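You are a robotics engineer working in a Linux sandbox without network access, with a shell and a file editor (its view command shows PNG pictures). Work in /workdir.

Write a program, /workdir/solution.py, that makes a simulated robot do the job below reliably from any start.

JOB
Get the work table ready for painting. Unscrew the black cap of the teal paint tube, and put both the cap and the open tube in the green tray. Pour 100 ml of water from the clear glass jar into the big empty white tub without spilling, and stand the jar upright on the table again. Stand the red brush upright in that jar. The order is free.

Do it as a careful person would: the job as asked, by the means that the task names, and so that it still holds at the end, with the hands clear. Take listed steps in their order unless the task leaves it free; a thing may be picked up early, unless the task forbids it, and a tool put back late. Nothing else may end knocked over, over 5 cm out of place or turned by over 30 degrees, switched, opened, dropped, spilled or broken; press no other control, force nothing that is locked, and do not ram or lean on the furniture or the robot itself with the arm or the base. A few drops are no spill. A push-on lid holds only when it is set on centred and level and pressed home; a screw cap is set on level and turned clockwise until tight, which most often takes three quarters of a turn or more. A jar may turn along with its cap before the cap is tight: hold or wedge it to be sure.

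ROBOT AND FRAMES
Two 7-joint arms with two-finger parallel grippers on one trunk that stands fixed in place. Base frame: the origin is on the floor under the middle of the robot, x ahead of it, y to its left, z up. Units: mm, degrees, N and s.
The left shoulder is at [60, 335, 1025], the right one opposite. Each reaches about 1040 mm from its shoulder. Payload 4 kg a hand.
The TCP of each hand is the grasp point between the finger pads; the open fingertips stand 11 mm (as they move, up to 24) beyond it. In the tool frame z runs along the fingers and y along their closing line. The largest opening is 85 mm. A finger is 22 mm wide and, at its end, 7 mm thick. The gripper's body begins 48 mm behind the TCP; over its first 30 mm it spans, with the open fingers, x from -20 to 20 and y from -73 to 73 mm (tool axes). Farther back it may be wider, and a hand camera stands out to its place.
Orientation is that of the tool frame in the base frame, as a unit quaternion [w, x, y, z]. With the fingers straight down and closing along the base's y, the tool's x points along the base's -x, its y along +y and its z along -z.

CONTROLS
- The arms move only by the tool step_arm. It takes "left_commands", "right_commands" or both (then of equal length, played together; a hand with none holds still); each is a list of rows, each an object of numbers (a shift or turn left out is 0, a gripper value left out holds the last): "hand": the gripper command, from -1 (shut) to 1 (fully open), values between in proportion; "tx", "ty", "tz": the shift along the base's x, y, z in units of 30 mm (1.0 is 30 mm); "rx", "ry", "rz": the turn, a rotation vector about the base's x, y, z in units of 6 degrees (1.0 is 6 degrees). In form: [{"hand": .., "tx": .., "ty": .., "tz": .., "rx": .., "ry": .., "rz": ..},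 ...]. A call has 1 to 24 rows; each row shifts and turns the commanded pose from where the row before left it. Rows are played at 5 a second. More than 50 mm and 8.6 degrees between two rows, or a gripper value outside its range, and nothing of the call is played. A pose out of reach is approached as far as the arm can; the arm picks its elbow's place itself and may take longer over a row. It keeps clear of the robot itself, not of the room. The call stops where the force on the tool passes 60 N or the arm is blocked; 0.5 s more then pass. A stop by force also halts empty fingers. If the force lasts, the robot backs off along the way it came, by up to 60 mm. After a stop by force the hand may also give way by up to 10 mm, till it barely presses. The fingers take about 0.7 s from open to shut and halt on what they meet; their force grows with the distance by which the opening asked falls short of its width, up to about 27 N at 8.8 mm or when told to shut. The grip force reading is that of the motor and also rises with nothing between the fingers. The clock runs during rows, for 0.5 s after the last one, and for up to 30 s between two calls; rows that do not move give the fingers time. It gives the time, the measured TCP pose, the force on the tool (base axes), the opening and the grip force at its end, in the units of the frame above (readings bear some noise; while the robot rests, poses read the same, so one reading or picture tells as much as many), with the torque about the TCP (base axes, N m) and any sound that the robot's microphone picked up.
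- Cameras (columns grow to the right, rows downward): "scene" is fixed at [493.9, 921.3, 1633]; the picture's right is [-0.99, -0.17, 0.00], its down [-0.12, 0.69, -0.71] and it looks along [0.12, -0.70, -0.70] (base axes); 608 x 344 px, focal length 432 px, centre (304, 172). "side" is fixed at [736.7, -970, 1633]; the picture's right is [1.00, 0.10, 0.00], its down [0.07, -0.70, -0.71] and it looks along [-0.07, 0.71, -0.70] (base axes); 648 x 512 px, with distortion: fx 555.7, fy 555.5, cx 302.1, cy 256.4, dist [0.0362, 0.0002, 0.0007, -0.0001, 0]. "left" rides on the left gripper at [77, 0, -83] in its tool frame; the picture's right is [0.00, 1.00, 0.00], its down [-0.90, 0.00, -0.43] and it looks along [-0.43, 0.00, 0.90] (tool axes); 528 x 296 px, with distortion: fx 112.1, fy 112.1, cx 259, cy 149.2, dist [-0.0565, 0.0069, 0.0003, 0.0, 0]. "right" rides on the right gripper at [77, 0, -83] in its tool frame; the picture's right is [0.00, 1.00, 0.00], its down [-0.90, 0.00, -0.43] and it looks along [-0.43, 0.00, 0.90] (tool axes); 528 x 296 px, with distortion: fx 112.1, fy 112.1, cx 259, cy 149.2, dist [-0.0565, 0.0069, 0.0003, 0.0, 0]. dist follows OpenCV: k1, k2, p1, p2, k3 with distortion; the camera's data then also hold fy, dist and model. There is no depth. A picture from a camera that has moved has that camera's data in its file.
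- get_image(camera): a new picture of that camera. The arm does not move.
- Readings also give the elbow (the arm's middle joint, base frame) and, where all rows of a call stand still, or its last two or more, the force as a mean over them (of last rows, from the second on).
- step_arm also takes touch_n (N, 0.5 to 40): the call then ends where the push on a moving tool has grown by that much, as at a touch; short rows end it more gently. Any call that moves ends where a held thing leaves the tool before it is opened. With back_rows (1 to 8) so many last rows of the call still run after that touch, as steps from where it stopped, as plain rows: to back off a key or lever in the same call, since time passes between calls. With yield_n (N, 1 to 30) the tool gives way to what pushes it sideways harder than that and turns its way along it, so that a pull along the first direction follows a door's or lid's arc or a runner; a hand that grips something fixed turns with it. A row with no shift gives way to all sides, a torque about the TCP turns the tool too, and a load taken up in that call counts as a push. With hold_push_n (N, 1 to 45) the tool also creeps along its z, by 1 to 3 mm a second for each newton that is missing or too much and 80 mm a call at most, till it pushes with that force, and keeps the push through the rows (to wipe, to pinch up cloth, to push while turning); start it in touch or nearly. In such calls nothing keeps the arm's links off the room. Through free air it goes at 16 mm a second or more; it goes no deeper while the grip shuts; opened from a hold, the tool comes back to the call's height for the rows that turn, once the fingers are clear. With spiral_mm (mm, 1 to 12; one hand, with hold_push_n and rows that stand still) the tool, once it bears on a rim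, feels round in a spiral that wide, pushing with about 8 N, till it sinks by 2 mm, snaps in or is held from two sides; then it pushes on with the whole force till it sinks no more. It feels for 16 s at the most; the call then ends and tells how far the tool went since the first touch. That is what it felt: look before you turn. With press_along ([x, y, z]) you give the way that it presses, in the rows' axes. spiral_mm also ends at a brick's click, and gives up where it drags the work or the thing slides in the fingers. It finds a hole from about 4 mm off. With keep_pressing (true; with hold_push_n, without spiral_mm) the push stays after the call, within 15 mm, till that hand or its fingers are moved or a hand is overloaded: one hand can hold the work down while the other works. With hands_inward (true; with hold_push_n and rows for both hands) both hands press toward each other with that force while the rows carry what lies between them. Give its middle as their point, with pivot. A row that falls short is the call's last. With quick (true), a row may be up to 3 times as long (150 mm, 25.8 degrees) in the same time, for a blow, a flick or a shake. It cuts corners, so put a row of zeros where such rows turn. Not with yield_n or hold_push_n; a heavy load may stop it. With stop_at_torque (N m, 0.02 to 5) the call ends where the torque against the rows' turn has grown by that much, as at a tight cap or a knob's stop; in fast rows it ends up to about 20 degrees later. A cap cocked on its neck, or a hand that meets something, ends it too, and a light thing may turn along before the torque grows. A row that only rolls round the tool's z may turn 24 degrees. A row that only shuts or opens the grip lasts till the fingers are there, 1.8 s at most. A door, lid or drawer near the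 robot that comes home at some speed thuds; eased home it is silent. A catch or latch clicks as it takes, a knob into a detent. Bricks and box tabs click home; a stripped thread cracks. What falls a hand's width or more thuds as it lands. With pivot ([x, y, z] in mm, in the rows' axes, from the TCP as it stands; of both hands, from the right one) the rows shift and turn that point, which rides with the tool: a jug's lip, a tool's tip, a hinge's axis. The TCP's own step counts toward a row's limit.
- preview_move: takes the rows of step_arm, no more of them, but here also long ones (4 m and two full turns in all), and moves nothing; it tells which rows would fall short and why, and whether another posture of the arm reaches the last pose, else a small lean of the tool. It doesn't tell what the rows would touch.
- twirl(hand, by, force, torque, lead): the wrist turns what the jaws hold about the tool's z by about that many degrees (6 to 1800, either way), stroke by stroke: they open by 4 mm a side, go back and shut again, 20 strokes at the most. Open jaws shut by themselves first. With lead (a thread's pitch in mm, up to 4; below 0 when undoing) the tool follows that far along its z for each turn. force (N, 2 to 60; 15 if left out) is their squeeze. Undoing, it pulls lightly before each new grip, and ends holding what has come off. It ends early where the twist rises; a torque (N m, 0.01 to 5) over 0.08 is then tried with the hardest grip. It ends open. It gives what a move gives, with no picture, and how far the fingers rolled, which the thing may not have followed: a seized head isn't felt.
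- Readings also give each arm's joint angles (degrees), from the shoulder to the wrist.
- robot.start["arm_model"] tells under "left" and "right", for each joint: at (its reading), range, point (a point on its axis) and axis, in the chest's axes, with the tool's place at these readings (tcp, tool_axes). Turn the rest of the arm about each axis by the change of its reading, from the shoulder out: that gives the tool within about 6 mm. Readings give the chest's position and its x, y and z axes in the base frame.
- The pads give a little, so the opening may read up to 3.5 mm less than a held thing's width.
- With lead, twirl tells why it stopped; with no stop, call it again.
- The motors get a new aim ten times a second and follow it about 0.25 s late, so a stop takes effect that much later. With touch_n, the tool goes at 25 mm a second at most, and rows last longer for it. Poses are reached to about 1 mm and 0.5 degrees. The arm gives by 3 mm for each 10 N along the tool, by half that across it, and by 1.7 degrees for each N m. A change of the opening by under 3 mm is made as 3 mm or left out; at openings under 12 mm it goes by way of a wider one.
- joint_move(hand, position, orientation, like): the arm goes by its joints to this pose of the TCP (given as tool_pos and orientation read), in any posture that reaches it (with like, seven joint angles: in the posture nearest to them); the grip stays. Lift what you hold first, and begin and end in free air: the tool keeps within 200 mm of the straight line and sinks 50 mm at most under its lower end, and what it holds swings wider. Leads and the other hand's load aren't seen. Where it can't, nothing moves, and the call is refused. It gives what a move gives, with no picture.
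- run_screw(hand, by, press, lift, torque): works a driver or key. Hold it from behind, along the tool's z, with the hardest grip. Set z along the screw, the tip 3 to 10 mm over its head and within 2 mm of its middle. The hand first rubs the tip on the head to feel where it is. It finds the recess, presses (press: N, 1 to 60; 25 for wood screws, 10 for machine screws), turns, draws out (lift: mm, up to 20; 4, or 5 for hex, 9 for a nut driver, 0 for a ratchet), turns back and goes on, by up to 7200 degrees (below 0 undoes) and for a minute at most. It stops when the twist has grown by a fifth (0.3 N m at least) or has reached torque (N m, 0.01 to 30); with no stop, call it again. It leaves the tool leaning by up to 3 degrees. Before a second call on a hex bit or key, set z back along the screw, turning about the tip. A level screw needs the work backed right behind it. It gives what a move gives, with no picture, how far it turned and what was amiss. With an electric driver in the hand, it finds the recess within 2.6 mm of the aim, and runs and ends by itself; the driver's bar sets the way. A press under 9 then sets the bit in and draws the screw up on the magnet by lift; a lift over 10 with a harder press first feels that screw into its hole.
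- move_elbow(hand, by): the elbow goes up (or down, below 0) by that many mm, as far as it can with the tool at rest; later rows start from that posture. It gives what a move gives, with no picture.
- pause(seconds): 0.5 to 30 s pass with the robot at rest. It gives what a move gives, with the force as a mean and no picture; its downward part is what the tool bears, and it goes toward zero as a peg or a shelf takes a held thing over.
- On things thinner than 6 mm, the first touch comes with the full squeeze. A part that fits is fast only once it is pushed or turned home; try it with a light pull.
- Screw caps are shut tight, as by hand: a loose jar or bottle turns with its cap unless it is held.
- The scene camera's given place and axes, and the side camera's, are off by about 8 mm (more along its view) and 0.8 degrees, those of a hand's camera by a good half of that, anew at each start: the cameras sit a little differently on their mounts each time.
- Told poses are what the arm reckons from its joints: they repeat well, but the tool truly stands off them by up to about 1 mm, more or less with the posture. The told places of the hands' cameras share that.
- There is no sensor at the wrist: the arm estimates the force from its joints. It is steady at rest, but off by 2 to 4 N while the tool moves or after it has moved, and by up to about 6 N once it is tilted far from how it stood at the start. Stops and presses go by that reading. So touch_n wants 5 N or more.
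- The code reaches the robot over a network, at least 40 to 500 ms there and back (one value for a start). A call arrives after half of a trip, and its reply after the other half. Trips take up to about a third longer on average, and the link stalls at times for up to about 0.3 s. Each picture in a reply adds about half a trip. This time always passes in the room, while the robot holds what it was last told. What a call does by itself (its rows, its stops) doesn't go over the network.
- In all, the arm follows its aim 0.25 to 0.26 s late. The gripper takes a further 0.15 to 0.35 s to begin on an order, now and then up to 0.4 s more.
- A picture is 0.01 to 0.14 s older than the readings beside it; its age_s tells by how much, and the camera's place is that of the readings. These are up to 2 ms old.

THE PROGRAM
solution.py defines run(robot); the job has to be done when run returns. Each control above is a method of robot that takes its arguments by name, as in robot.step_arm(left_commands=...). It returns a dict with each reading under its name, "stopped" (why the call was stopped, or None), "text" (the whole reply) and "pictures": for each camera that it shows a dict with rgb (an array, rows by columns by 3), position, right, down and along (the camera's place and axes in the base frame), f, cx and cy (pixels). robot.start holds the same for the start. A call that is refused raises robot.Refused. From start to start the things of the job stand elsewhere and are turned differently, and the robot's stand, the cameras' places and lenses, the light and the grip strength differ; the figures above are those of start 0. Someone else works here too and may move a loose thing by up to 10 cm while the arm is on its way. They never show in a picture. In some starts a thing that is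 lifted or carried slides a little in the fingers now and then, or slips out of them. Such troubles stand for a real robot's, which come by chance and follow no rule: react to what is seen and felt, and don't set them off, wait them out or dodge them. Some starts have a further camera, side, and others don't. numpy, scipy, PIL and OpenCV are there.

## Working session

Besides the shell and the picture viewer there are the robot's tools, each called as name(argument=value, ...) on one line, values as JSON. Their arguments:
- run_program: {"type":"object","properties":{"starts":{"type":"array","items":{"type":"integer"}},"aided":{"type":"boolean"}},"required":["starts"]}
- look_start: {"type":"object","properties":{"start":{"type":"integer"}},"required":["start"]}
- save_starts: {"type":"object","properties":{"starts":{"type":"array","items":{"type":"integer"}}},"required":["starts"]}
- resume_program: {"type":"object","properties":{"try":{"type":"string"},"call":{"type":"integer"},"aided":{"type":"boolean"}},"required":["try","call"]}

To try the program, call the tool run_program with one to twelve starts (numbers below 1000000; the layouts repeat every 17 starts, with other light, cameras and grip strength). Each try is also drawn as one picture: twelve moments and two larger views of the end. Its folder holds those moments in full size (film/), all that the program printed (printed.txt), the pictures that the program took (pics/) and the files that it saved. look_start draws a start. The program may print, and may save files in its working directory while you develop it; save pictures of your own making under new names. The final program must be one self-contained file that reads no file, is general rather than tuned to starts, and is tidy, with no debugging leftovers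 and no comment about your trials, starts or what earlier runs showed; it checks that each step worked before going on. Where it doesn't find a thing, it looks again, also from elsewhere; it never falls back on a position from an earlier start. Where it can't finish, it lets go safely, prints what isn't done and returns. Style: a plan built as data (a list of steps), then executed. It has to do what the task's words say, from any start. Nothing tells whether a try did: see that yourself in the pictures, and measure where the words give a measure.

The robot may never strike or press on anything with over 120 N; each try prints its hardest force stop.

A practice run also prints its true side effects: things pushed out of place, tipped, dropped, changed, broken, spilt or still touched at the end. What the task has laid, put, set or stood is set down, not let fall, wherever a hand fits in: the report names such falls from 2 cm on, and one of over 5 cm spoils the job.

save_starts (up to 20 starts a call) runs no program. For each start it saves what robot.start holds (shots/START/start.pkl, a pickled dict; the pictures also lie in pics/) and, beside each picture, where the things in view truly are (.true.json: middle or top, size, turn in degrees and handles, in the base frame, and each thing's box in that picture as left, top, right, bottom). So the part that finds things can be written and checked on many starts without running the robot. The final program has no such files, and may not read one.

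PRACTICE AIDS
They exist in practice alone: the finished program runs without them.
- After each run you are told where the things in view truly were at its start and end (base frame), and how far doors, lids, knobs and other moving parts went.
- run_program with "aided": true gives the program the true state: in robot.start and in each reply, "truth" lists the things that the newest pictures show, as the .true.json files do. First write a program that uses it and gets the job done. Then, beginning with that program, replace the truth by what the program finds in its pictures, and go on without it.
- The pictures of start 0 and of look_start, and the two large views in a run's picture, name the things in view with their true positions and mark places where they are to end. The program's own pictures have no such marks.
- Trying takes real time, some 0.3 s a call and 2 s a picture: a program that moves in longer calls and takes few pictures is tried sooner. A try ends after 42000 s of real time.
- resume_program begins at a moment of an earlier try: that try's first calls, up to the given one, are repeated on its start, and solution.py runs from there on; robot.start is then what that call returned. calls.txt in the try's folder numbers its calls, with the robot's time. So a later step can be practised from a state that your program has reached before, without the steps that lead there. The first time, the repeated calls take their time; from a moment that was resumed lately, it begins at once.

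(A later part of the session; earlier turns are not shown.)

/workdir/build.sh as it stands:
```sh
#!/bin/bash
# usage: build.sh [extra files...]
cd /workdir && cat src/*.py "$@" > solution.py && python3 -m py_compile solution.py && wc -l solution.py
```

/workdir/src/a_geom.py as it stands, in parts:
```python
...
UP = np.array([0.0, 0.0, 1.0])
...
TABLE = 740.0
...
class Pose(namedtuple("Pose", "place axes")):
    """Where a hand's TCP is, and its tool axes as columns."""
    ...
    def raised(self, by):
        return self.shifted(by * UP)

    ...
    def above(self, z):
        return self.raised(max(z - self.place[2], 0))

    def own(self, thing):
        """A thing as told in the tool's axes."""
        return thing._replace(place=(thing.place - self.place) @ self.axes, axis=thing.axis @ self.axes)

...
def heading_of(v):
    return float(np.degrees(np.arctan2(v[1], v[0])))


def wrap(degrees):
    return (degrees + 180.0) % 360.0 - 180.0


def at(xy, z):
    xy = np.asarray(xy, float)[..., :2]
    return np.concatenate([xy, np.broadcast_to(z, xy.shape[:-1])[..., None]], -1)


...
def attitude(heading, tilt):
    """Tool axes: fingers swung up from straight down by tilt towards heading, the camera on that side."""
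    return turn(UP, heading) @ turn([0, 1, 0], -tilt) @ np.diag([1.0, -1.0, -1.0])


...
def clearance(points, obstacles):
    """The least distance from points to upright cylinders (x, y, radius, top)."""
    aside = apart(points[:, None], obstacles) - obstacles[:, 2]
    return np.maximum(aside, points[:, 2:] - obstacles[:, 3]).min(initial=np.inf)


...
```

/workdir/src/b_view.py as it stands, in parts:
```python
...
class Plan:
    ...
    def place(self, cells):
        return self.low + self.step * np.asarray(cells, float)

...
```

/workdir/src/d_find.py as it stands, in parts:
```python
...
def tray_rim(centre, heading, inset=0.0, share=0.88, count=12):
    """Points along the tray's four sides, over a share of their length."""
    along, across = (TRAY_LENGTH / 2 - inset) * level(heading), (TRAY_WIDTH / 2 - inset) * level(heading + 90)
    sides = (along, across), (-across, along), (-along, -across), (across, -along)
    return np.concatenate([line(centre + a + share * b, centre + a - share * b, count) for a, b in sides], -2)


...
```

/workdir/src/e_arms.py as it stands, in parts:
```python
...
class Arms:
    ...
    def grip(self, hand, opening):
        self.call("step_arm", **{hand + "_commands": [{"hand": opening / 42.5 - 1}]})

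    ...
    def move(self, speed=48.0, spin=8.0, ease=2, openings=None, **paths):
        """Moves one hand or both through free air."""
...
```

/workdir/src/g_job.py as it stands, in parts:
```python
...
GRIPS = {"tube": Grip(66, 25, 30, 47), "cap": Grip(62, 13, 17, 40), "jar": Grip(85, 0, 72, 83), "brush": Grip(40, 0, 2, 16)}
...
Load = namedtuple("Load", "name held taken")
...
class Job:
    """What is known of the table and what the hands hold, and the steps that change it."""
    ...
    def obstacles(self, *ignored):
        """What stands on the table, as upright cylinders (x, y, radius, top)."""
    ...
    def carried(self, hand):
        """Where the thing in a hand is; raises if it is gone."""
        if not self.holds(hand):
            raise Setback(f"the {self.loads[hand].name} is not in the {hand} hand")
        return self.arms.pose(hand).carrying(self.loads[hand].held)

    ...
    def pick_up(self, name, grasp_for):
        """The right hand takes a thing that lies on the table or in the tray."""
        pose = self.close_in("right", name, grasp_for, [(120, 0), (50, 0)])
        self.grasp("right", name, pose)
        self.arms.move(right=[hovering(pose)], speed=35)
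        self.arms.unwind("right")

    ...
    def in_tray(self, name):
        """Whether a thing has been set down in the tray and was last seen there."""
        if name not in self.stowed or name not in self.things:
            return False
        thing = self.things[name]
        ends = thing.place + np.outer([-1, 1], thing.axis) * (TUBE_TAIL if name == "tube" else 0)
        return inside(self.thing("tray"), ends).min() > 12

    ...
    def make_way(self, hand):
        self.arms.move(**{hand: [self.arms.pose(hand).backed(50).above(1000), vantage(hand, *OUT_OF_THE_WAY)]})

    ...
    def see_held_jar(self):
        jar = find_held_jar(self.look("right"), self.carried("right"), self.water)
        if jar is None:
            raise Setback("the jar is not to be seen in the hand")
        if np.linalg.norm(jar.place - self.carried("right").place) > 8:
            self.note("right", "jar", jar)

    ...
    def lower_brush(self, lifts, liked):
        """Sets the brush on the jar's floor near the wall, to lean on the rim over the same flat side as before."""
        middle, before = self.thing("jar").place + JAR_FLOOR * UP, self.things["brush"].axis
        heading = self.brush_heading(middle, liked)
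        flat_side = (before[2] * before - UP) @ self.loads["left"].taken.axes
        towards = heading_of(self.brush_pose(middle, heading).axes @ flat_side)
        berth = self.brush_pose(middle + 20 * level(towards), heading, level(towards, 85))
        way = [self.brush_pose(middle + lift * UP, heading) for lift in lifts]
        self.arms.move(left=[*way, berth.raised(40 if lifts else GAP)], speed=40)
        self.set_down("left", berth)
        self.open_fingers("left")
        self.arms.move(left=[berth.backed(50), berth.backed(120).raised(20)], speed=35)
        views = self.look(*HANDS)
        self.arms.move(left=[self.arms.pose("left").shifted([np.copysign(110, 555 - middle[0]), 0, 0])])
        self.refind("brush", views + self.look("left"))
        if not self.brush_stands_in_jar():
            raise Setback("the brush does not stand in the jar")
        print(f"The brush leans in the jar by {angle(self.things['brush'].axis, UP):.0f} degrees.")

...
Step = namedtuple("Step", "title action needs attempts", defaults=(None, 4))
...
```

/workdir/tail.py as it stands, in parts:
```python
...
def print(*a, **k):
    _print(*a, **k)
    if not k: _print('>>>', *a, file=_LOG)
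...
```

```bash
cd /workdir && sed -i 's/self.carried("right").place) > 8:/self.carried("right").place) > 12:/; s/berth.raised(40 if lifts else GAP)/berth.raised(SLIDE if lifts else GAP)/' src/g_job.py && cat tail.py dry.py exp3.py fk.py; cat fake.py | sed -n 1,60p | cut -c1-220
```

```text
# ================= development wrapper =================
import pickle as _pk, time as _time, sys as _sys
np.set_printoptions(precision=1, suppress=True, linewidth=200)
_NAMES = {'letter tray':'tray','mixing tub':'tub','paint tube':'tube','rinsing jar':'jar','flat brush':'brush','tube cap':'cap'}
_SEEN = {}; _LIMIT = 480
def _NEW(t):
    k = (tuple(t['centre']), t.get('tilt')); new = _SEEN.get(t['name']) != k; _SEEN[t['name']] = k; return new
_LOG = open('log.txt', 'w', buffering=1)
_T = {}
def _log(*a): print(*a, file=_LOG)
_print = print
def print(*a, **k):
    _print(*a, **k)
    if not k: _print('>>>', *a, file=_LOG)
def _who():
    f = _sys._getframe(2); out = []
    while f:
        if f.f_code.co_name not in ('call','play','_call','_call2','_look','<listcomp>','run','_run','<module>') and 'self' in f.f_locals and isinstance(f.f_locals['self'], (Job, Arms)): out.append(f.f_code.co_name)
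        f = f.f_back
    return '<'.join(out[:3])
_call0 = Arms.call
def _call(self, control, **a):
    self.n = getattr(self, 'n', 0) + 1
    if self.readings['t'] > _LIMIT: raise SystemExit('dev time limit')
    try: r = _call0(self, control, **a)
    except Setback as e:
        _log(self.n, 'REFUSED', control, e); raise
    rd = self.readings
    if control == 'get_image':
        for t in r.get('truth') or []:
            if not (t['name'] == 'paint tube' and t['centre'][0] > 930 and t['centre'][1] > -150): _T[_NAMES.get(t['name'], t['name'])] = t
        _pk.dump(dict(pic=r['pictures'][a['camera']], read={k: v for k, v in rd.items() if k not in ('pictures','arm_model','truth')}, truth=r.get('truth'), who=_who(),
                      things={k: tuple(v) for k, v in _JOB.things.items()}, loads={h: (l.name, tuple(l.held)) for h, l in _JOB.loads.items()}), open('p%03d.pkl' % self.n, 'wb'))
        _log(self.n, 'img', a['camera'], _who(), ' '.join('%s%s/%s' % (_NAMES.get(t['name'], t['name']), np.array(t['centre']).astype(int), t.get('tilt')) for t in r.get('truth') or [] if 'centre' in t and (t['name'] in _NAMES) and _NEW(t)))
    else:
        hs = [h for h in HANDS if h + '_commands' in a or a.get('hand') == h]
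        _log(self.n, 't%.1f' % rd['t'], control if control != 'step_arm' else 'rows%d' % len(a[hs[0] + '_commands']), _who(),
             ' '.join('%s%s w%.1f g%.0f F%s q%s' % (h[0], np.round(rd[h+'_tool_pos']).astype(int), rd[h+'_gripper_width'], rd[h+'_grasp_force'], np.round(rd[h+'_ft_force']).astype(int), np.round(rd[h+'_joint angles']).astype(int)) for h in hs),
             'STOP ' + r['stopped'] if r.get('stopped') else '', [l[:150] for l in r['text'].split('\n') if 'joints allow' not in l and (':' not in l or l.split(':')[0].split('_')[0] not in ('t','left','right','chest position','chest axes','stopped','truth'))] or '')
    return r
Arms.call = _call
def _wrap(name):
    f = globals()[name]
    def g(*a, **k):
        t0 = _time.process_time(); r = f(*a, **k)
        _log('    ', name, None if r is None else '%s h%.1f r%.1f q%.2f %s' % (r.place, heading_of(r.axis), 90 - angle(r.axis, UP), r.quality, '' if r.water is None else 'w%.1f' % r.water), '%.2fs' % (_time.process_time() - t0))
        return r
    globals()[name] = g
for _n in 'find_tray find_tub find_tube find_cap find_jar find_brush find_held_tube find_held_brush find_held_jar gauge_jar'.split(): _wrap(_n)
_init0 = Job.__init__
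def _init(self, robot):
    global _JOB
    _JOB = self; _init0(self, robot)
Job.__init__ = _init
_run0 = run
def run(robot):
    try: _run0(robot)
    finally:
        _pk.dump({h: c.error for h, c in _JOB.arms.cameras.items()}, open('mounts.pk', 'wb')); _log('END t', _JOB.arms.readings['t'])
def _tip(self, track): _log('DRY pour', np.round(track))
Job.tip = _tip
PLAN = [s for s in PLAN if s.action is not Job.top_up]
def _rng(job):
    if not hasattr(job, 'rng'): job.rng = np.random.default_rng(int(abs(sum(job.arms.robot.start["left_tool_pos"])) * 10))
    return job.rng
def _shift(job):
    r = _rng(job)
    for name, d in zip(r.permutation(["tube", "tray", "tub", "jar", "brush"])[:2], (90, 45)):
        t = job.things[name]; by = d * level(r.uniform(0, 360)); job.things[name] = t._replace(place=t.place + by)
        print("EXP shift", name, by.round())
def _drop(job):
    k = _rng(job).integers(4); hand = "left" if k < 3 else "right"
    if k == 1: job.arms.move(left=[job.arms.pose("left").shifted([0, 60, 0])])
    if k == 2: job.stow_tube(); job.make_way("right"); job.arms.move(left=[Pose(np.array([560., -120., 930.]), attitude(-40, 30))])
    print("EXP drop", k, job.loads[hand].name)
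    job.arms.grip(hand, 70); job.arms.grip(hand, GRIPS[job.loads[hand].name].shut)
def _slump(job):
    if angle(job.things["brush"].axis, UP) > 24: return
    pose = choose(job.standing_grasps(job.things["brush"], BRUSH_HEADING, 0), "take")
    job.arms.move(left=[pose.backed(50).above(1000), pose.backed(50)], openings={"left": 40})
    job.grasp("left", "brush", pose); job.arms.move(left=[pose.raised(GAP)])
    h = heading_of(job.things["brush"].axis) + _rng(job).choice([0, 180, 180, 90, -90]); print("EXP slump towards", round(wrap(h)))
    foot = job.things["jar"].place + 8 * UP - 22 * level(h); p = job.brush_pose(foot, -70, level(h, 82))
    job.arms.move(left=[p.raised(10), p], speed=20); job.open_fingers("left"); job.arms.move(left=[p.backed(50), p.backed(120).raised(20)], speed=35)
    views = job.look(*HANDS)
    job.arms.move(left=[job.arms.pose("left").shifted([np.copysign(110, 555 - foot[0]), 0, 0])])
    job.refind("brush", views + job.look("left")); print("EXP lean", round(angle(job.things["brush"].axis, UP)))
PLAN = [PLAN[0], Step("shift", _shift, None, 1), PLAN[1], Step("drop", _drop, Job.unscrew_cap, 1), *PLAN[2:-1], Step("slump", _slump, Job.stand_brush, 1), PLAN[-1]]
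import sys, fake
fake._log=lambda *a:None
for f in sys.argv[1].split(','): exec(open(f).read(), fake.__dict__)
fake.Fake.start=None
for lay in map(int,sys.argv[2:]): fake.sim(lay,len(sys.argv)==3)
"""Offline kinematic stand-in: runs the real job code against truth, reports postures and clearances."""
import glob, pickle, sys, builtins
exec(''.join(open(f).read() for f in sorted(glob.glob('/workdir/src/*.py'))))
from kin import Kin
np.set_printoptions(precision=0, suppress=True, linewidth=200)
START = pickle.load(open('/workdir/shots/0/start.pkl', 'rb')); LAY = pickle.load(open('/workdir/layouts.pk', 'rb'))
K = {h: Kin(START, h) for h in HANDS}
def seg(a, b, n): return a + (b - a) * np.linspace(0, 1, n)[:, None]
class Fake:
    class Refused(Exception): pass
    def __init__(s, lay, verbose=False, events=None):
        t = LAY[lay]; t = {x['name']: x for x in t} if isinstance(t, list) else t
        d = pickle.load(open(f'/workdir/shots/{lay}/start.pkl', 'rb'))
        s.q = {h: np.array(d[h + '_joint angles']) for h in HANDS}; s.w = {h: 85.0 for h in HANDS}
        C = s.C = np.array(t['work table']['top'])
        c = lambda n: np.array(t[n]['centre'], float)
        ax = level(20, 82)
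        s.o = dict(tray=Thing(at(c('letter tray'), TABLE), level(t['letter tray']['yaw'])), tub=Thing(at(c('mixing tub'), TABLE), UP),
                   jar=Thing(at(c('rinsing jar'), TABLE), UP, 1, 62.0), tube=Thing(c('paint tube'), level(45, 5)), brush=Thing(c('flat brush') + 108 * ax, ax))
        s.pots = [C[:2] + p for p in ((-85, -80), (-50, 12), (-90, 108), (-55, 210))]
        s.held = {}; s.t = 0; s.verbose = verbose; s.worst = {}; s.notes = []; s.events = events or {}; s.n = 0; s.wet = None
        s.start = s.read()
    def pose(s, h): return Pose(*K[h].fk(s.q[h])[:2])
    def read(s, stopped=None, text=''):
        r = dict(t=s.t, stopped=stopped, text=text, pictures={})
        for h in HANDS:
            p = s.pose(h); r.update({h + '_tool_pos': p.place, h + '_orientation': np.roll(Rotation.from_matrix(p.axes).as_quat(), 1), h + '_gripper_width': s.w[h], h + '_joint angles': s.q[h].copy()})
        return r
    def who(s):
        f = sys._getframe(); out = []
        while f:
            if isinstance(f.f_locals.get('self'), Job) and f.f_code.co_name[0] != '<': out.append(f.f_code.co_name)
            f = f.f_back
        return '<'.join(out[:2])
    def parts(s):
        P = {'table': [(0, 0, 9000, TABLE - 3)], 'pots': [(*p, POT_RADIUS, POT_TOP) for p in s.pots], 'cup': [(*(s.C[:2] + (45, 60)), 42, 845)],
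             'spray': [(*(s.C[:2] + (80, 305)), 50, 965)], 'stand': [(942, -700, 40, 2000)], 'rack': [(s.C[0] + x, s.C[1] + 640, 60, 1800) for x in (-120, -40, 40)]}
        held = [n for n, _ in s.held.values()]
        for n, t in s.o.items():
            if n in held: continue
            if n == 'tray': P[n] = [(*p[:2], 4, TRAY_RIM) for p in tray_rim(t.place, heading_of(t.axis), 4)]
            elif n == 'tube': P[n] = [(*(t.place + k * t.axis)[:2], 20, t.place[2] + 20) for k in range(-60, 70, 10)]
            elif n == 'brush': P[n] = [(*(t.place - k * t.axis)[:2], 6, (t.place - k * t.axis)[2]) for k in range(0, 200, 20)]
            else: P[n] = [(*t.place[:2], *{'tub': (TUB_RADIUS, TUB_TOP), 'jar': (JAR_RADIUS, 840), 'cap': (18, t.place[2] + 12)}[n])]
        return {k: np.array(v, float) for k, v in P.items()}
    def points(s, h):
        x, R, P, A = K[h].fk(s.q[h]); p = Pose(x, R)
        arm = np.concatenate([seg(P[1], P[3], 8), seg(P[3], P[5], 8), seg(P[5], p.backed(200).place, 4)])
        cam = x + np.array([[77 + a, b, -83 + c] for a in (-15, 15) for b in (-22, 22) for c in (-15, 15)]) @ R.T
        return arm, np.concatenate([hand_points(p, s.w[h]), cam])
    def load_points(s, h):
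        n, held = s.held[h]; t = s.pose(h).carrying(held); s.o[n] = t
        side = np.linalg.svd(t.axis[None])[2][1:]; a = np.radians(np.arange(0, 360, 30)); circ = np.c_[np.cos(a), np.sin(a)] @ side
        if n == 'jar': return np.concatenate([t.place + z * t.axis + JAR_RADIUS * circ for z in (0, 50, 100)])
        if n == 'brush': return seg(t.place, t.place - 216 * t.axis, 12)
        if n == 'cap': return np.concatenate([t.place + z * t.axis + CAP_RADIUS * circ for z in (-12.2, 12.2)])
        return np.concatenate([[t.place - 75 * t.axis - 7 * UP], t.place + 52 * t.axis + 18.5 * circ])
    def note(s, key, v):
        if v < s.worst.get(key, (1e9,))[0]: s.worst[key] = (v, s.who())
    def check(s, hands):
```

```bash
cd /workdir && cat > exp4.py <<'E'
_LIMIT = 620
def _rng(job):
    if not hasattr(job, 'rng'): job.rng = np.random.default_rng(int(abs(sum(job.arms.robot.start["left_tool_pos"])) * 10))
    return job.rng
def _open(job, hand):
    job.arms.grip(hand, 60); job.arms.grip(hand, GRIPS["cap"].shut); job.carried(hand)
def _natural(job):
    if not hasattr(job, 'd1'):
        job.d1 = True; print("EXP natural drop"); _open(job, "left")
def _near(job, key):
    if hasattr(job, key): return
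    setattr(job, key, True); r = _rng(job)
    if not job.in_tray("cap"): print("EXP skipped"); return
    job.make_way("left"); job.pick_up("cap", job.cap_grasp)
    tray = job.things["tray"]; spots = tray_rim(at(tray.place, TABLE), heading_of(tray.axis), -r.uniform(21, 30))
    spots = [s for s in spots if s[1] > tray.place[1] + 110 and 520 < s[0] < 760 and clearance(s[None], job.obstacles("tray")) > 20]
    s = spots[r.integers(len(spots))]; lying = r.random() < 0.7
    wall = min((heading_of(tray.axis) + k for k in (0, 90, 180, 270)), key=lambda h: abs(wrap(h)))
    axes = attitude(wall, 0); held = job.loads["right"].held
    if lying and abs((axes @ held.axis)[2]) > 0.5: axes = attitude(wall, 52)
    pose = Pose(s + (75 if lying else 55) * UP - axes @ held.place, axes)
    job.arms.move(right=[job.arms.pose("right").above(900), pose.above(900), pose]); print("EXP drop near", s.round(), lying); _open(job, "right")
def _near1(job): _near(job, 'd2')
def _near2(job): _near(job, 'd3')
_grasp0 = Job.grasp
def _grasp(self, hand, name, pose):
    if name != "jar" or hasattr(self, 'slid'): return _grasp0(self, hand, name, pose)
    self.slid = _rng(self).choice([18, 30, 40, 50, 56]); print("EXP jar held higher by", self.slid)
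    self.arms.move(right=[pose.raised(self.slid)]); self.arms.grip(hand, 0)
    self.loads[hand] = Load(name, pose.own(self.things[name]), pose)
Job.grasp = _grasp
PLAN = [PLAN[0], PLAN[1], Step("drop", _natural, Job.unscrew_cap, 2), PLAN[2], PLAN[3], Step("near1", _near1, None, 2), PLAN[3], Step("near2", _near2, None, 2), PLAN[3], PLAN[4], PLAN[5]]
E
python3 fk.py dry.py,exp4.py 0 3 6 9 2>&1 | cut -c1-700 | tail; ./build.sh tail.py dry.py exp4.py
```

```text
L0 t372 wet0 EXP natural drop|Setback in 'drop': the cap is not in the left hand.|The cap is out of the left hand.|EXP drop near [ 684. -187.  740.] True|Setback in 'near1': the cap is not in the right hand.|The cap is out of the right hand.|EXP drop near [ 696. -132.  740.] True|Setback in 'near2': the cap is n ['left out of reach 7 in lift_clear<regroup q[-61.  31.  14.  57. -40. 117. 123.]'] l/limit:5@lift_clear<regroup cap/tray:4@grasp<_grasp
L3 t377 wet0 EXP natural drop|Setback in 'drop': the cap is not in the left hand.|The cap is out of the left hand.|EXP drop near [ 641. -287.  740.] False|Setback in 'near1': the cap is not in the right hand.|The cap is out of the right hand.|EXP drop near [ 614. -282.  740.] True|Setback in 'near2': the cap is  ['left out of reach 7 in lift_clear<regroup q[-61.  31.  14.  57. -40. 117. 123.]'] l/limit:5@lift_clear<regroup cap/tray:3@pick_up<stow_cap
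L6 t367 wet0 EXP natural drop|Setback in 'drop': the cap is not in the left hand.|The cap is out of the left hand.|EXP drop near [ 629. -105.  740.] True|Setback in 'near1': the cap is not in the right hand.|The cap is out of the right hand.|EXP drop near [ 632. -108.  740.] True|Setback in 'near2': the cap is n ['left out of reach 7 in lift_clear<regroup q[-61.  31.  14.  57. -40. 117. 123.]'] l/limit:5@lift_clear<regroup
L9 t318 wet0 EXP natural drop|Setback in 'drop': the cap is not in the left hand.|The cap is out of the left hand.|EXP drop near [ 649. -186.  740.] True|Setback in 'near1': the cap is not in the right hand.|The cap is out of the right hand.|EXP drop near [ 698. -188.  740.] False|Setback in 'near2': the cap is   r-hand/pots:-7@open_fingers<lift_clear cap/pots:4@ cap/tray:5@pick_up<stow_cap
1715 solution.py
```

run_program(starts=[138,139,140,141,142,143,144,145,146,147], aided=true)

```text
start 138: the program ran to its end; ended at 490 s after 243 calls; force stops 0; side effects: none; picture: runs/018_start138/film.png
truly, at the start (base frame, mm): paint tube middle [587.0, -127.0, 754.0], turned 90.0 degrees; letter tray middle [720.0, -381.0, 757.0], turned -174.0 degrees; rinsing jar middle [598.0, 27.0, 790.0], turned 143.0 degrees; mixing tub middle [509.0, 223.0, 819.0], turned 93.0 degrees; work table top [800.0, 0.0, 740.0], turned 0.0 degrees; flat brush middle [871.0, 70.0, 855.0], turned 110.0 degrees
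truly, at the end (base frame, mm): paint tube middle [717.0, -368.0, 758.0], turned 71.0 degrees; letter tray middle [702.0, -353.0, 757.0], turned -179.0 degrees; rinsing jar middle [634.0, 29.0, 790.0], turned 142.0 degrees; mixing tub middle [509.0, 223.0, 819.0], turned 93.0 degrees; work table top [800.0, 0.0, 740.0], turned 0.0 degrees; flat brush middle [871.0, 70.0, 855.0], turned 110.0 degrees; yellow paint pot lid middle [715.0, -80.0, 789.0], turned -90.0 degrees; green paint pot lid middle [750.0, 12.0, 789.0], turned -90.0 degrees; yellow paint pot middle [715.0, -80.0, 766.0], turned -90.0 degrees; gesso pot lid middle [710.0, 108.0, 789.0], turned -90.0 degrees; green paint pot middle [750.0, 12.0, 766.0], turned -90.0 degrees; gesso pot middle [710.0, 108.0, 766.0], turned -90.0 degrees; brush pot middle [845.0, 60.0, 792.0], turned 0.0 degrees; varnish pot lid middle [745.0, 210.0, 789.0], turned -90.0 degrees; varnish pot middle [745.0, 210.0, 766.0], turned -90.0 degrees; tube cap middle [602.0, -317.0, 763.0], turned 92.0 degrees
truly, parts that move: small spray bottle trigger turns from 0 (shut) to 20 (open) degrees: -0 at the start, -0 to -0 on the way, -0 at the end; softbox switch turns from -9 (shut) to 9 (open) degrees: 9 at the start, 9 to 9 on the way, 9 at the end
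EXP natural drop
Setback in 'drop': the cap is not in the left hand.
The cap is out of the left hand.
Setback in 'put the cap in the tray': the right hand met something on its way to the cap.
Setback in 'put the cap in the tray': the right hand met something on its way to the cap.
Setback in 'put the cap in the tray': the right hand met something on its way to the cap.
Setback in 'put the cap in the tray': the cap is not in the right hand.
The cap is out of the right hand.
EXP skipped
Setback in 'put the cap in the tray': the cap is not in the right hand.
The cap is out of the right hand.
Setback in 'near2': the cap is not to be seen where it was.
EXP jar held higher by 40
The jar has slid down in the fingers.
The jar has given -1 ml.
Not done: put the cap in the tray.

start 139: the program ran to its end; ended at 409 s after 183 calls; force stops 0; side effects: none; picture: runs/018_start139/film.png
truly, at the start (base frame, mm): paint tube middle [537.0, -177.0, 754.0], turned 90.0 degrees; letter tray middle [602.0, -429.0, 757.0], turned 170.0 degrees; rinsing jar middle [394.0, -48.0, 790.0], turned -169.0 degrees; mixing tub middle [438.0, 331.0, 819.0], turned -100.0 degrees; work table top [750.0, -50.0, 740.0], turned 0.0 degrees; flat brush middle [821.0, 20.0, 855.0], turned 110.0 degrees
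truly, at the end (base frame, mm): paint tube middle [613.0, -423.0, 758.0], turned 73.0 degrees; letter tray middle [602.0, -429.0, 757.0], turned 170.0 degrees; rinsing jar middle [468.0, -48.0, 790.0], turned -170.0 degrees; mixing tub middle [438.0, 331.0, 819.0], turned -100.0 degrees; work table top [750.0, -50.0, 740.0], turned 0.0 degrees; flat brush middle [821.0, 20.0, 855.0], turned 110.0 degrees; yellow paint pot lid middle [665.0, -130.0, 789.0], turned -90.0 degrees; yellow paint pot middle [665.0, -130.0, 766.0], turned -90.0 degrees; gesso pot lid middle [660.0, 58.0, 789.0], turned -90.0 degrees; green paint pot lid middle [700.0, -38.0, 789.0], turned -90.0 degrees; gesso pot middle [660.0, 58.0, 766.0], turned -90.0 degrees; green paint pot middle [700.0, -38.0, 766.0], turned -90.0 degrees; varnish pot lid middle [695.0, 160.0, 789.0], turned -90.0 degrees; varnish pot middle [695.0, 160.0, 766.0], turned -90.0 degrees; brush pot middle [795.0, 10.0, 792.0], turned 0.0 degrees; texture paste jar middle [730.0, 665.0, 1102.0], turned 0.0 degrees
truly, parts that move: small spray bottle trigger turns from 0 (shut) to 20 (open) degrees: -0 at the start, -0 to -0 on the way, -0 at the end; softbox switch turns from -9 (shut) to 9 (open) degrees: 9 at the start, 9 to 9 on the way, 9 at the end
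EXP natural drop
Setback in 'drop': the cap is not in the left hand.
The cap is out of the left hand.
Setback in 'near1': the cap is not to be seen where it was.
Setback in 'near2': the cap is not in the right hand.
The cap is out of the right hand.
The tray has moved.
The tray has moved.
EXP jar held higher by 30
The jar has slid down in the fingers.
The jar has given 1 ml.
The job is done.

start 140: the program ran to its end; ended at 347 s after 181 calls; force stops 0; side effects: none; picture: runs/018_start140/film.png
truly, at the start (base frame, mm): paint tube middle [537.0, -77.0, 754.0], turned 90.0 degrees; letter tray middle [583.0, -356.0, 757.0], turned -154.0 degrees; rinsing jar middle [393.0, 131.0, 790.0], turned -57.0 degrees; mixing tub middle [457.0, 330.0, 819.0], turned -126.0 degrees; work table top [750.0, 50.0, 740.0], turned 0.0 degrees; flat brush middle [821.0, 120.0, 855.0], turned 110.0 degrees; gesso pot lid middle [660.0, 158.0, 789.0], turned -90.0 degrees; gesso pot middle [660.0, 158.0, 766.0], turned -90.0 degrees; varnish pot lid middle [695.0, 260.0, 789.0], turned -90.0 degrees; tube cap middle [590.0, -23.0, 760.0], turned 90.0 degrees; green paint pot lid middle [700.0, 62.0, 789.0], turned -90.0 degrees; varnish pot middle [695.0, 260.0, 766.0], turned -90.0 degrees; yellow paint pot lid middle [665.0, -30.0, 789.0], turned -90.0 degrees
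truly, at the end (base frame, mm): paint tube middle [596.0, -399.0, 758.0], turned 75.0 degrees; letter tray middle [583.0, -356.0, 757.0], turned -154.0 degrees; rinsing jar middle [467.0, 131.0, 790.0], turned -57.0 degrees; mixing tub middle [457.0, 330.0, 819.0], turned -126.0 degrees; work table top [750.0, 50.0, 740.0], turned 0.0 degrees; flat brush middle [821.0, 120.0, 855.0], turned 110.0 degrees; gesso pot lid middle [660.0, 158.0, 789.0], turned -90.0 degrees; gesso pot middle [660.0, 158.0, 766.0], turned -90.0 degrees; green paint pot lid middle [700.0, 62.0, 789.0], turned -90.0 degrees; yellow paint pot lid middle [665.0, -30.0, 789.0], turned -90.0 degrees; green paint pot middle [700.0, 62.0, 766.0], turned -90.0 degrees; yellow paint pot middle [665.0, -30.0, 766.0], turned -90.0 degrees; varnish pot lid middle [695.0, 260.0, 789.0], turned -90.0 degrees; varnish pot middle [695.0, 260.0, 766.0], turned -90.0 degrees; brush pot middle [795.0, 110.0, 792.0], turned 0.0 degrees; sponge middle [685.0, 370.0, 756.0]
truly, parts that move: small spray bottle trigger turns from 0 (shut) to 20 (open) degrees: -0 at the start, -0 to -0 on the way, -0 at the end; softbox switch turns from -9 (shut) to 9 (open) degrees: 9 at the start, 9 to 9 on the way, 9 at the end
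EXP natural drop
Setback in 'drop': the cap is not in the left hand.
The cap is out of the left hand.
Setback in 'near1': the cap is not to be seen where it was.
EXP drop near [ 581. -195.  740.] True
Setback in 'near2': the cap is not in the right hand.
The cap is out of the right hand.
EXP jar held higher by 40
The jar has slid down in the fingers.
The jar has given 4 ml.
The job is done.

start 141: the program ran to its end; ended at 438 s after 201 calls; force stops 0; side effects: none; picture: runs/018_start141/film.png
truly, at the start (base frame, mm): paint tube middle [587.0, -127.0, 754.0], turned 90.0 degrees; letter tray middle [716.0, -448.0, 757.0], turned -169.0 degrees; rinsing jar middle [553.0, 78.0, 790.0], turned 23.0 degrees; mixing tub middle [520.0, 421.0, 819.0], turned 126.0 degrees; work table top [800.0, 0.0, 740.0], turned 0.0 degrees; flat brush middle [871.0, 70.0, 855.0], turned 110.0 degrees
truly, at the end (base frame, mm): paint tube middle [713.0, -478.0, 758.0], turned 73.0 degrees; letter tray middle [716.0, -448.0, 757.0], turned -169.0 degrees; rinsing jar middle [600.0, 77.0, 790.0], turned 14.0 degrees; mixing tub middle [520.0, 421.0, 819.0], turned 126.0 degrees; work table top [800.0, 0.0, 740.0], turned 0.0 degrees; flat brush middle [871.0, 70.0, 855.0], turned 110.0 degrees; gesso pot lid middle [710.0, 108.0, 789.0], turned -90.0 degrees; gesso pot middle [710.0, 108.0, 766.0], turned -90.0 degrees; green paint pot lid middle [750.0, 12.0, 789.0], turned -90.0 degrees; green paint pot middle [750.0, 12.0, 766.0], turned -90.0 degrees; yellow paint pot lid middle [715.0, -80.0, 789.0], turned -90.0 degrees; yellow paint pot middle [715.0, -80.0, 766.0], turned -90.0 degrees; varnish pot lid middle [745.0, 210.0, 789.0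], turned -90.0 degrees; varnish pot middle [745.0, 210.0, 766.0], turned -90.0 degrees; brush pot middle [845.0, 60.0, 792.0], turned 0.0 degrees; sponge middle [735.0, 320.0, 756.0]
truly, parts that move: small spray bottle trigger turns from 0 (shut) to 20 (open) degrees: -0 at the start, -0 to -0 on the way, -0 at the end; softbox switch turns from -9 (shut) to 9 (open) degrees: 9 at the start, 9 to 9 on the way, 9 at the end
EXP natural drop
Setback in 'drop': the cap is not in the left hand.
The cap is out of the left hand.
Setback in 'near1': the cap is not to be seen where it was.
Setback in 'near2': the right hand fell short (None).
Setback in 'near2': joint_move was refused: it found no way there; nothing moved.
Setback in 'put the cap in the tray': the cap is not to be seen where it was.
EXP jar held higher by 30
The jar has slid down in the fingers.
The jar has given 0 ml.
Not done: near2.

start 142: the program ran to its end; ended at 353 s after 181 calls; force stops 0; side effects: none; picture: runs/018_start142/film.png
truly, at the start (base frame, mm): paint tube middle [587.0, -77.0, 754.0], turned 90.0 degrees; letter tray middle [780.0, -260.0, 757.0], turned 90.0 degrees; rinsing jar middle [571.0, 166.0, 790.0], turned -1.0 degrees; mixing tub middle [546.0, 357.0, 819.0], turned 173.0 degrees; work table top [800.0, 50.0, 740.0], turned 0.0 degrees; flat brush middle [871.0, 120.0, 855.0], turned 110.0 degrees
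truly, at the end (base frame, mm): paint tube middle [780.0, -290.0, 758.0], turned 90.0 degrees; letter tray middle [780.0, -260.0, 757.0], turned 90.0 degrees; rinsing jar middle [598.0, 167.0, 790.0], turned -2.0 degrees; mixing tub middle [546.0, 357.0, 819.0], turned 173.0 degrees; work table top [800.0, 50.0, 740.0], turned 0.0 degrees; flat brush middle [871.0, 120.0, 855.0], turned 110.0 degrees; gesso pot lid middle [710.0, 158.0, 789.0], turned -90.0 degrees; gesso pot middle [710.0, 158.0, 766.0], turned -90.0 degrees; green paint pot lid middle [750.0, 62.0, 789.0], turned -90.0 degrees; green paint pot middle [750.0, 62.0, 766.0], turned -90.0 degrees; varnish pot lid middle [745.0, 260.0, 789.0], turned -90.0 degrees; varnish pot middle [745.0, 260.0, 766.0], turned -90.0 degrees; yellow paint pot lid middle [715.0, -30.0, 789.0], turned -90.0 degrees; yellow paint pot middle [715.0, -30.0, 766.0], turned -90.0 degrees; brush pot middle [845.0, 110.0, 792.0], turned 0.0 degrees; sponge middle [735.0, 370.0, 756.0]
truly, parts that move: small spray bottle trigger turns from 0 (shut) to 20 (open) degrees: -0 at the start, -0 to -0 on the way, -0 at the end
EXP natural drop
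Setback in 'drop': the cap is not in the left hand.
The cap is out of the left hand.
Setback in 'near1': the cap is not to be seen where it was.
EXP drop near [ 633. -106.  740.] False
Setback in 'near2': the cap is not in the right hand.
The cap is out of the right hand.
EXP jar held higher by 50
The jar has slid down in the fingers.
The jar has given 0 ml.
The job is done.

start 143: the program ran to its end; ended at 469 s after 224 calls; force stops 0; side effects: none; picture: runs/018_start143/film.png
truly, at the start (base frame, mm): paint tube middle [537.0, -177.0, 754.0], turned 90.0 degrees; letter tray middle [730.0, -360.0, 757.0], turned 90.0 degrees; rinsing jar middle [408.0, 55.0, 790.0], turned 133.0 degrees; mixing tub middle [459.0, 375.0, 819.0], turned 107.0 degrees; work table top [750.0, -50.0, 740.0], turned 0.0 degrees; flat brush middle [821.0, 20.0, 855.0], turned 110.0 degrees; tube cap middle [590.0, -123.0, 760.0], turned 90.0 degrees; yellow paint pot lid middle [665.0, -130.0, 789.0], turned -90.0 degrees; yellow paint pot middle [665.0, -130.0, 766.0], turned -90.0 degrees; green paint pot lid middle [700.0, -38.0, 789.0], turned -90.0 degrees; gesso pot lid middle [660.0, 58.0, 789.0], turned -90.0 degrees
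truly, at the end (base frame, mm): paint tube middle [727.0, -390.0, 758.0], turned 88.0 degrees; letter tray middle [730.0, -360.0, 757.0], turned 90.0 degrees; rinsing jar middle [481.0, 56.0, 790.0], turned 134.0 degrees; mixing tub middle [459.0, 375.0, 819.0], turned 107.0 degrees; work table top [750.0, -50.0, 740.0], turned 0.0 degrees; flat brush middle [821.0, 20.0, 855.0], turned 110.0 degrees; gesso pot lid middle [660.0, 58.0, 789.0], turned -90.0 degrees; gesso pot middle [660.0, 58.0, 766.0], turned -90.0 degrees; green paint pot lid middle [700.0, -38.0, 789.0], turned -90.0 degrees; green paint pot middle [700.0, -38.0, 766.0], turned -90.0 degrees; yellow paint pot lid middle [665.0, -130.0, 789.0], turned -90.0 degrees; yellow paint pot middle [665.0, -130.0, 766.0], turned -90.0 degrees; varnish pot lid middle [695.0, 160.0, 789.0], turned -90.0 degrees; varnish pot middle [695.0, 160.0, 766.0], turned -90.0 degrees; tube cap middle [651.0, -184.0, 752.0], turned 92.0 degrees; brush pot middle [795.0, 10.0, 792.0], turned 0.0 degrees
truly, parts that move: small spray bottle trigger turns from 0 (shut) to 20 (open) degrees: -0 at the start, -0 to -0 on the way, -0 at the end
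EXP natural drop
Setback in 'drop': the cap is not in the left hand.
The cap is out of the left hand.
Setback in 'near1': the cap is not to be seen where it was.
EXP drop near [ 617. -181.  740.] True
Setback in 'near2': the cap is not in the right hand.
The cap is out of the right hand.
Setback in 'put the cap in the tray': no way to take the cap is in reach.
Setback in 'put the cap in the tray': no way to take the cap is in reach.
Setback in 'put the cap in the tray': the cap has not been found.
Setback in 'put the cap in the tray': no way to take the cap is in reach.
EXP jar held higher by 30
The jar has slid down in the fingers.
The jar has given 2 ml.
Not done: put the cap in the tray.

start 144: the program ran to its end; ended at 374 s after 181 calls; force stops 0; side effects: none; picture: runs/018_start144/film.png
truly, at the start (base frame, mm): paint tube middle [587.0, -127.0, 754.0], turned 90.0 degrees; letter tray middle [780.0, -310.0, 757.0], turned 90.0 degrees; rinsing jar middle [450.0, 69.0, 790.0], turned 73.0 degrees; mixing tub middle [491.0, 415.0, 819.0], turned 115.0 degrees; work table top [800.0, 0.0, 740.0], turned 0.0 degrees; flat brush middle [871.0, 70.0, 855.0], turned 110.0 degrees
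truly, at the end (base frame, mm): paint tube middle [778.0, -341.0, 758.0], turned 88.0 degrees; letter tray middle [780.0, -310.0, 757.0], turned 90.0 degrees; rinsing jar middle [522.0, 70.0, 790.0], turned 74.0 degrees; mixing tub middle [491.0, 415.0, 819.0], turned 115.0 degrees; work table top [800.0, 0.0, 740.0], turned 0.0 degrees; flat brush middle [871.0, 70.0, 855.0], turned 110.0 degrees; gesso pot lid middle [710.0, 108.0, 789.0], turned -90.0 degrees; gesso pot middle [710.0, 108.0, 766.0], turned -90.0 degrees; yellow paint pot lid middle [715.0, -80.0, 789.0], turned -90.0 degrees; yellow paint pot middle [715.0, -80.0, 766.0], turned -90.0 degrees; green paint pot lid middle [750.0, 12.0, 789.0], turned -90.0 degrees; green paint pot middle [750.0, 12.0, 766.0], turned -90.0 degrees; varnish pot lid middle [745.0, 210.0, 789.0], turned -90.0 degrees; varnish pot middle [745.0, 210.0, 766.0], turned -90.0 degrees; brush pot middle [845.0, 60.0, 792.0], turned 0.0 degrees; sponge middle [735.0, 320.0, 756.0]
truly, parts that move: small spray bottle trigger turns from 0 (shut) to 20 (open) degrees: -0 at the start, -0 to -0 on the way, -0 at the end; softbox switch turns from -9 (shut) to 9 (open) degrees: 9 at the start, 9 to 9 on the way, 9 at the end
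EXP natural drop
Setback in 'drop': the cap is not in the left hand.
The cap is out of the left hand.
Setback in 'near1': the cap is not to be seen where it was.
EXP drop near [ 629. -186.  740.] True
Setback in 'near2': the cap is not in the right hand.
The cap is out of the right hand.
EXP jar held higher by 30
The jar has slid down in the fingers.
The jar has given 2 ml.
The job is done.

start 145: the program ran to its end; ended at 572 s after 272 calls; force stops 0; side effects: none; picture: runs/018_start145/film.png
truly, at the start (base frame, mm): paint tube middle [587.0, -177.0, 754.0], turned 90.0 degrees; letter tray middle [780.0, -360.0, 757.0], turned 90.0 degrees; rinsing jar middle [461.0, 20.0, 790.0], turned 23.0 degrees; mixing tub middle [540.0, 248.0, 819.0], turned -51.0 degrees; work table top [800.0, -50.0, 740.0], turned 0.0 degrees; flat brush middle [871.0, 20.0, 855.0], turned 110.0 degrees
truly, at the end (base frame, mm): paint tube middle [779.0, -392.0, 758.0], turned 91.0 degrees; letter tray middle [780.0, -360.0, 757.0], turned 90.0 degrees; rinsing jar middle [499.0, 20.0, 790.0], turned 25.0 degrees; mixing tub middle [538.0, 253.0, 819.0], turned -50.0 degrees; work table top [800.0, -50.0, 740.0], turned 0.0 degrees; flat brush middle [871.0, 20.0, 855.0], turned 110.0 degrees; gesso pot lid middle [710.0, 58.0, 789.0], turned -90.0 degrees; gesso pot middle [710.0, 58.0, 766.0], turned -90.0 degrees; yellow paint pot lid middle [715.0, -130.0, 789.0], turned -90.0 degrees; green paint pot lid middle [750.0, -38.0, 789.0], turned -90.0 degrees; yellow paint pot middle [715.0, -130.0, 766.0], turned -90.0 degrees; tube cap middle [621.0, 210.0, 752.0], turned -162.0 degrees; green paint pot middle [750.0, -38.0, 766.0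], turned -90.0 degrees; varnish pot lid middle [745.0, 160.0, 789.0], turned -90.0 degrees; varnish pot middle [745.0, 160.0, 766.0], turned -90.0 degrees; brush pot middle [845.0, 10.0, 792.0], turned 0.0 degrees
truly, parts that move: small spray bottle trigger turns from 0 (shut) to 20 (open) degrees: -0 at the start, -0 to -0 on the way, -0 at the end
EXP natural drop
Setback in 'drop': the cap is not in the left hand.
The cap is out of the left hand.
Setback in 'put the cap in the tray': the cap is not in the right hand.
The cap is out of the right hand.
Setback in 'put the cap in the tray': the cap is not in the right hand.
The cap is out of the right hand.
Setback in 'put the cap in the tray': no way to take the cap is in reach.
Setback in 'put the cap in the tray': no way to take the cap is in reach.
EXP skipped
Setback in 'put the cap in the tray': no way to take the cap is in reach.
Setback in 'put the cap in the tray': the cap is not in the right hand.
The cap is out of the right hand.
Setback in 'put the cap in the tray': the right hand fell short (None).
Setback in 'put the cap in the tray': no way to take the cap is in reach.
EXP skipped
Setback in 'put the cap in the tray': no way to take the cap is in reach.
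Setback in 'put the cap in the tray': no way to take the cap is in reach.
Setback in 'put the cap in the tray': no way to take the cap is in reach.
Setback in 'put the cap in the tray': no way to take the cap is in reach.
EXP jar held higher by 18
The jar has given 1 ml.
Not done: put the cap in the tray; put the cap in the tray; put the cap in the tray.

start 146: the program ran to its end; ended at 594 s after 282 calls; force stops 0; side effects: tube teal/cap on the floor; picture: runs/018_start146/film.png
truly, at the start (base frame, mm): paint tube middle [587.0, -127.0, 754.0], turned 90.0 degrees; letter tray middle [693.0, -433.0, 757.0], turned 18.0 degrees; rinsing jar middle [510.0, 12.0, 790.0], turned 94.0 degrees; mixing tub middle [489.0, 226.0, 819.0], turned -72.0 degrees; work table top [800.0, 0.0, 740.0], turned 0.0 degrees; flat brush middle [871.0, 70.0, 855.0], turned 110.0 degrees; tube cap middle [640.0, -73.0, 760.0], turned 90.0 degrees; gesso pot lid middle [710.0, 108.0, 789.0], turned -90.0 degrees; yellow paint pot lid middle [715.0, -80.0, 789.0], turned -90.0 degrees; varnish pot lid middle [745.0, 210.0, 789.0], turned -90.0 degrees
truly, at the end (base frame, mm): paint tube middle [705.0, -455.0, 758.0], turned 73.0 degrees; letter tray middle [693.0, -433.0, 757.0], turned 18.0 degrees; rinsing jar middle [584.0, 14.0, 790.0], turned 91.0 degrees; mixing tub middle [489.0, 226.0, 819.0], turned -72.0 degrees; work table top [800.0, 0.0, 740.0], turned 0.0 degrees; flat brush middle [871.0, 70.0, 855.0], turned 110.0 degrees; yellow paint pot lid middle [715.0, -80.0, 789.0], turned -90.0 degrees; yellow paint pot middle [715.0, -80.0, 766.0], turned -90.0 degrees; green paint pot lid middle [750.0, 12.0, 789.0], turned -90.0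 degrees; gesso pot lid middle [710.0, 108.0, 789.0], turned -90.0 degrees; green paint pot middle [750.0, 12.0, 766.0], turned -90.0 degrees; gesso pot middle [710.0, 108.0, 766.0], turned -90.0 degrees; varnish pot lid middle [745.0, 210.0, 789.0], turned -90.0 degrees; brush pot middle [845.0, 60.0, 792.0], turned 0.0 degrees; varnish pot middle [745.0, 210.0, 766.0], turned -90.0 degrees; sponge middle [735.0, 320.0, 756.0]
truly, parts that move: small spray bottle trigger turns from 0 (shut) to 20 (open) degrees: -0 at the start, -0 to -0 on the way, -0 at the end; softbox switch turns from -9 (shut) to 9 (open) degrees: 9 at the start, 9 to 9 on the way, 9 at the end
EXP natural drop
Setback in 'drop': the cap is not in the left hand.
The cap is out of the left hand.
The cap has moved.
Setback in 'put the cap in the tray': no way to take the cap is in reach.
Setback in 'put the cap in the tray': no way to take the cap is in reach.
Setback in 'put the cap in the tray': no way to take the cap is in reach.
Setback in 'put the cap in the tray': no way to take the cap is in reach.
EXP skipped
Setback in 'put the cap in the tray': no way to take the cap is in reach.
Setback in 'put the cap in the tray': no way to take the cap is in reach.
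Setback in 'put the cap in the tray': no way to take the cap is in reach.
Setback in 'put the cap in the tray': no way to take the cap is in reach.
EXP skipped
Setback in 'put the cap in the tray': no way to take the cap is in reach.
Setback in 'put the cap in the tray': no way to take the cap is in reach.
Setback in 'put the cap in the tray': no way to take the cap is in reach.
Setback in 'put the cap in the tray': no way to take the cap is in reach.
EXP jar held higher by 56
The jar has slid down in the fingers.
The jar has given 0 ml.
Not done: put the cap in the tray; put the cap in the tray; put the cap in the tray.

start 147: the program ran to its end; ended at 364 s after 182 calls; force stops 0; side effects: none; picture: runs/018_start147/film.png
truly, at the start (base frame, mm): paint tube middle [537.0, -177.0, 754.0], turned 90.0 degrees; letter tray middle [667.0, -410.0, 757.0], turned 2.0 degrees; rinsing jar middle [534.0, 36.0, 790.0], turned -72.0 degrees; mixing tub middle [491.0, 379.0, 819.0], turned 47.0 degrees; work table top [750.0, -50.0, 740.0], turned 0.0 degrees; flat brush middle [821.0, 20.0, 855.0], turned 110.0 degrees; tube cap middle [590.0, -123.0, 760.0], turned 90.0 degrees; yellow paint pot lid middle [665.0, -130.0, 789.0], turned -90.0 degrees
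truly, at the end (base frame, mm): paint tube middle [682.0, -425.0, 758.0], turned 76.0 degrees; letter tray middle [667.0, -410.0, 757.0], turned 2.0 degrees; rinsing jar middle [547.0, 35.0, 790.0], turned -64.0 degrees; mixing tub middle [491.0, 379.0, 819.0], turned 47.0 degrees; work table top [750.0, -50.0, 740.0], turned 0.0 degrees; flat brush middle [821.0, 20.0, 855.0], turned 110.0 degrees; gesso pot lid middle [660.0, 58.0, 789.0], turned -90.0 degrees; gesso pot middle [660.0, 58.0, 766.0], turned -90.0 degrees; green paint pot lid middle [700.0, -38.0, 789.0], turned -90.0 degrees; green paint pot middle [700.0, -38.0, 766.0], turned -90.0 degrees; yellow paint pot lid middle [665.0, -130.0, 789.0], turned -90.0 degrees; yellow paint pot middle [665.0, -130.0, 766.0], turned -90.0 degrees; varnish pot lid middle [695.0, 160.0, 789.0], turned -90.0 degrees; varnish pot middle [695.0, 160.0, 766.0], turned -90.0 degrees; brush pot middle [795.0, 10.0, 792.0], turned 0.0 degrees; sponge middle [685.0, 270.0, 756.0]
truly, parts that move: small spray bottle trigger turns from 0 (shut) to 20 (open) degrees: -0 at the start, -0 to -0 on the way, -0 at the end; softbox switch turns from -9 (shut) to 9 (open) degrees: 9 at the start, 9 to 9 on the way, 9 at the end
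EXP natural drop
Setback in 'drop': the cap is not in the left hand.
The cap is out of the left hand.
Setback in 'near1': the cap is not to be seen where it was.
EXP drop near [ 756. -255.  740.] True
Setback in 'near2': the cap is not in the right hand.
The cap is out of the right hand.
EXP jar held higher by 30
The jar has slid down in the fingers.
The jar has given 0 ml.
The job is done.
```

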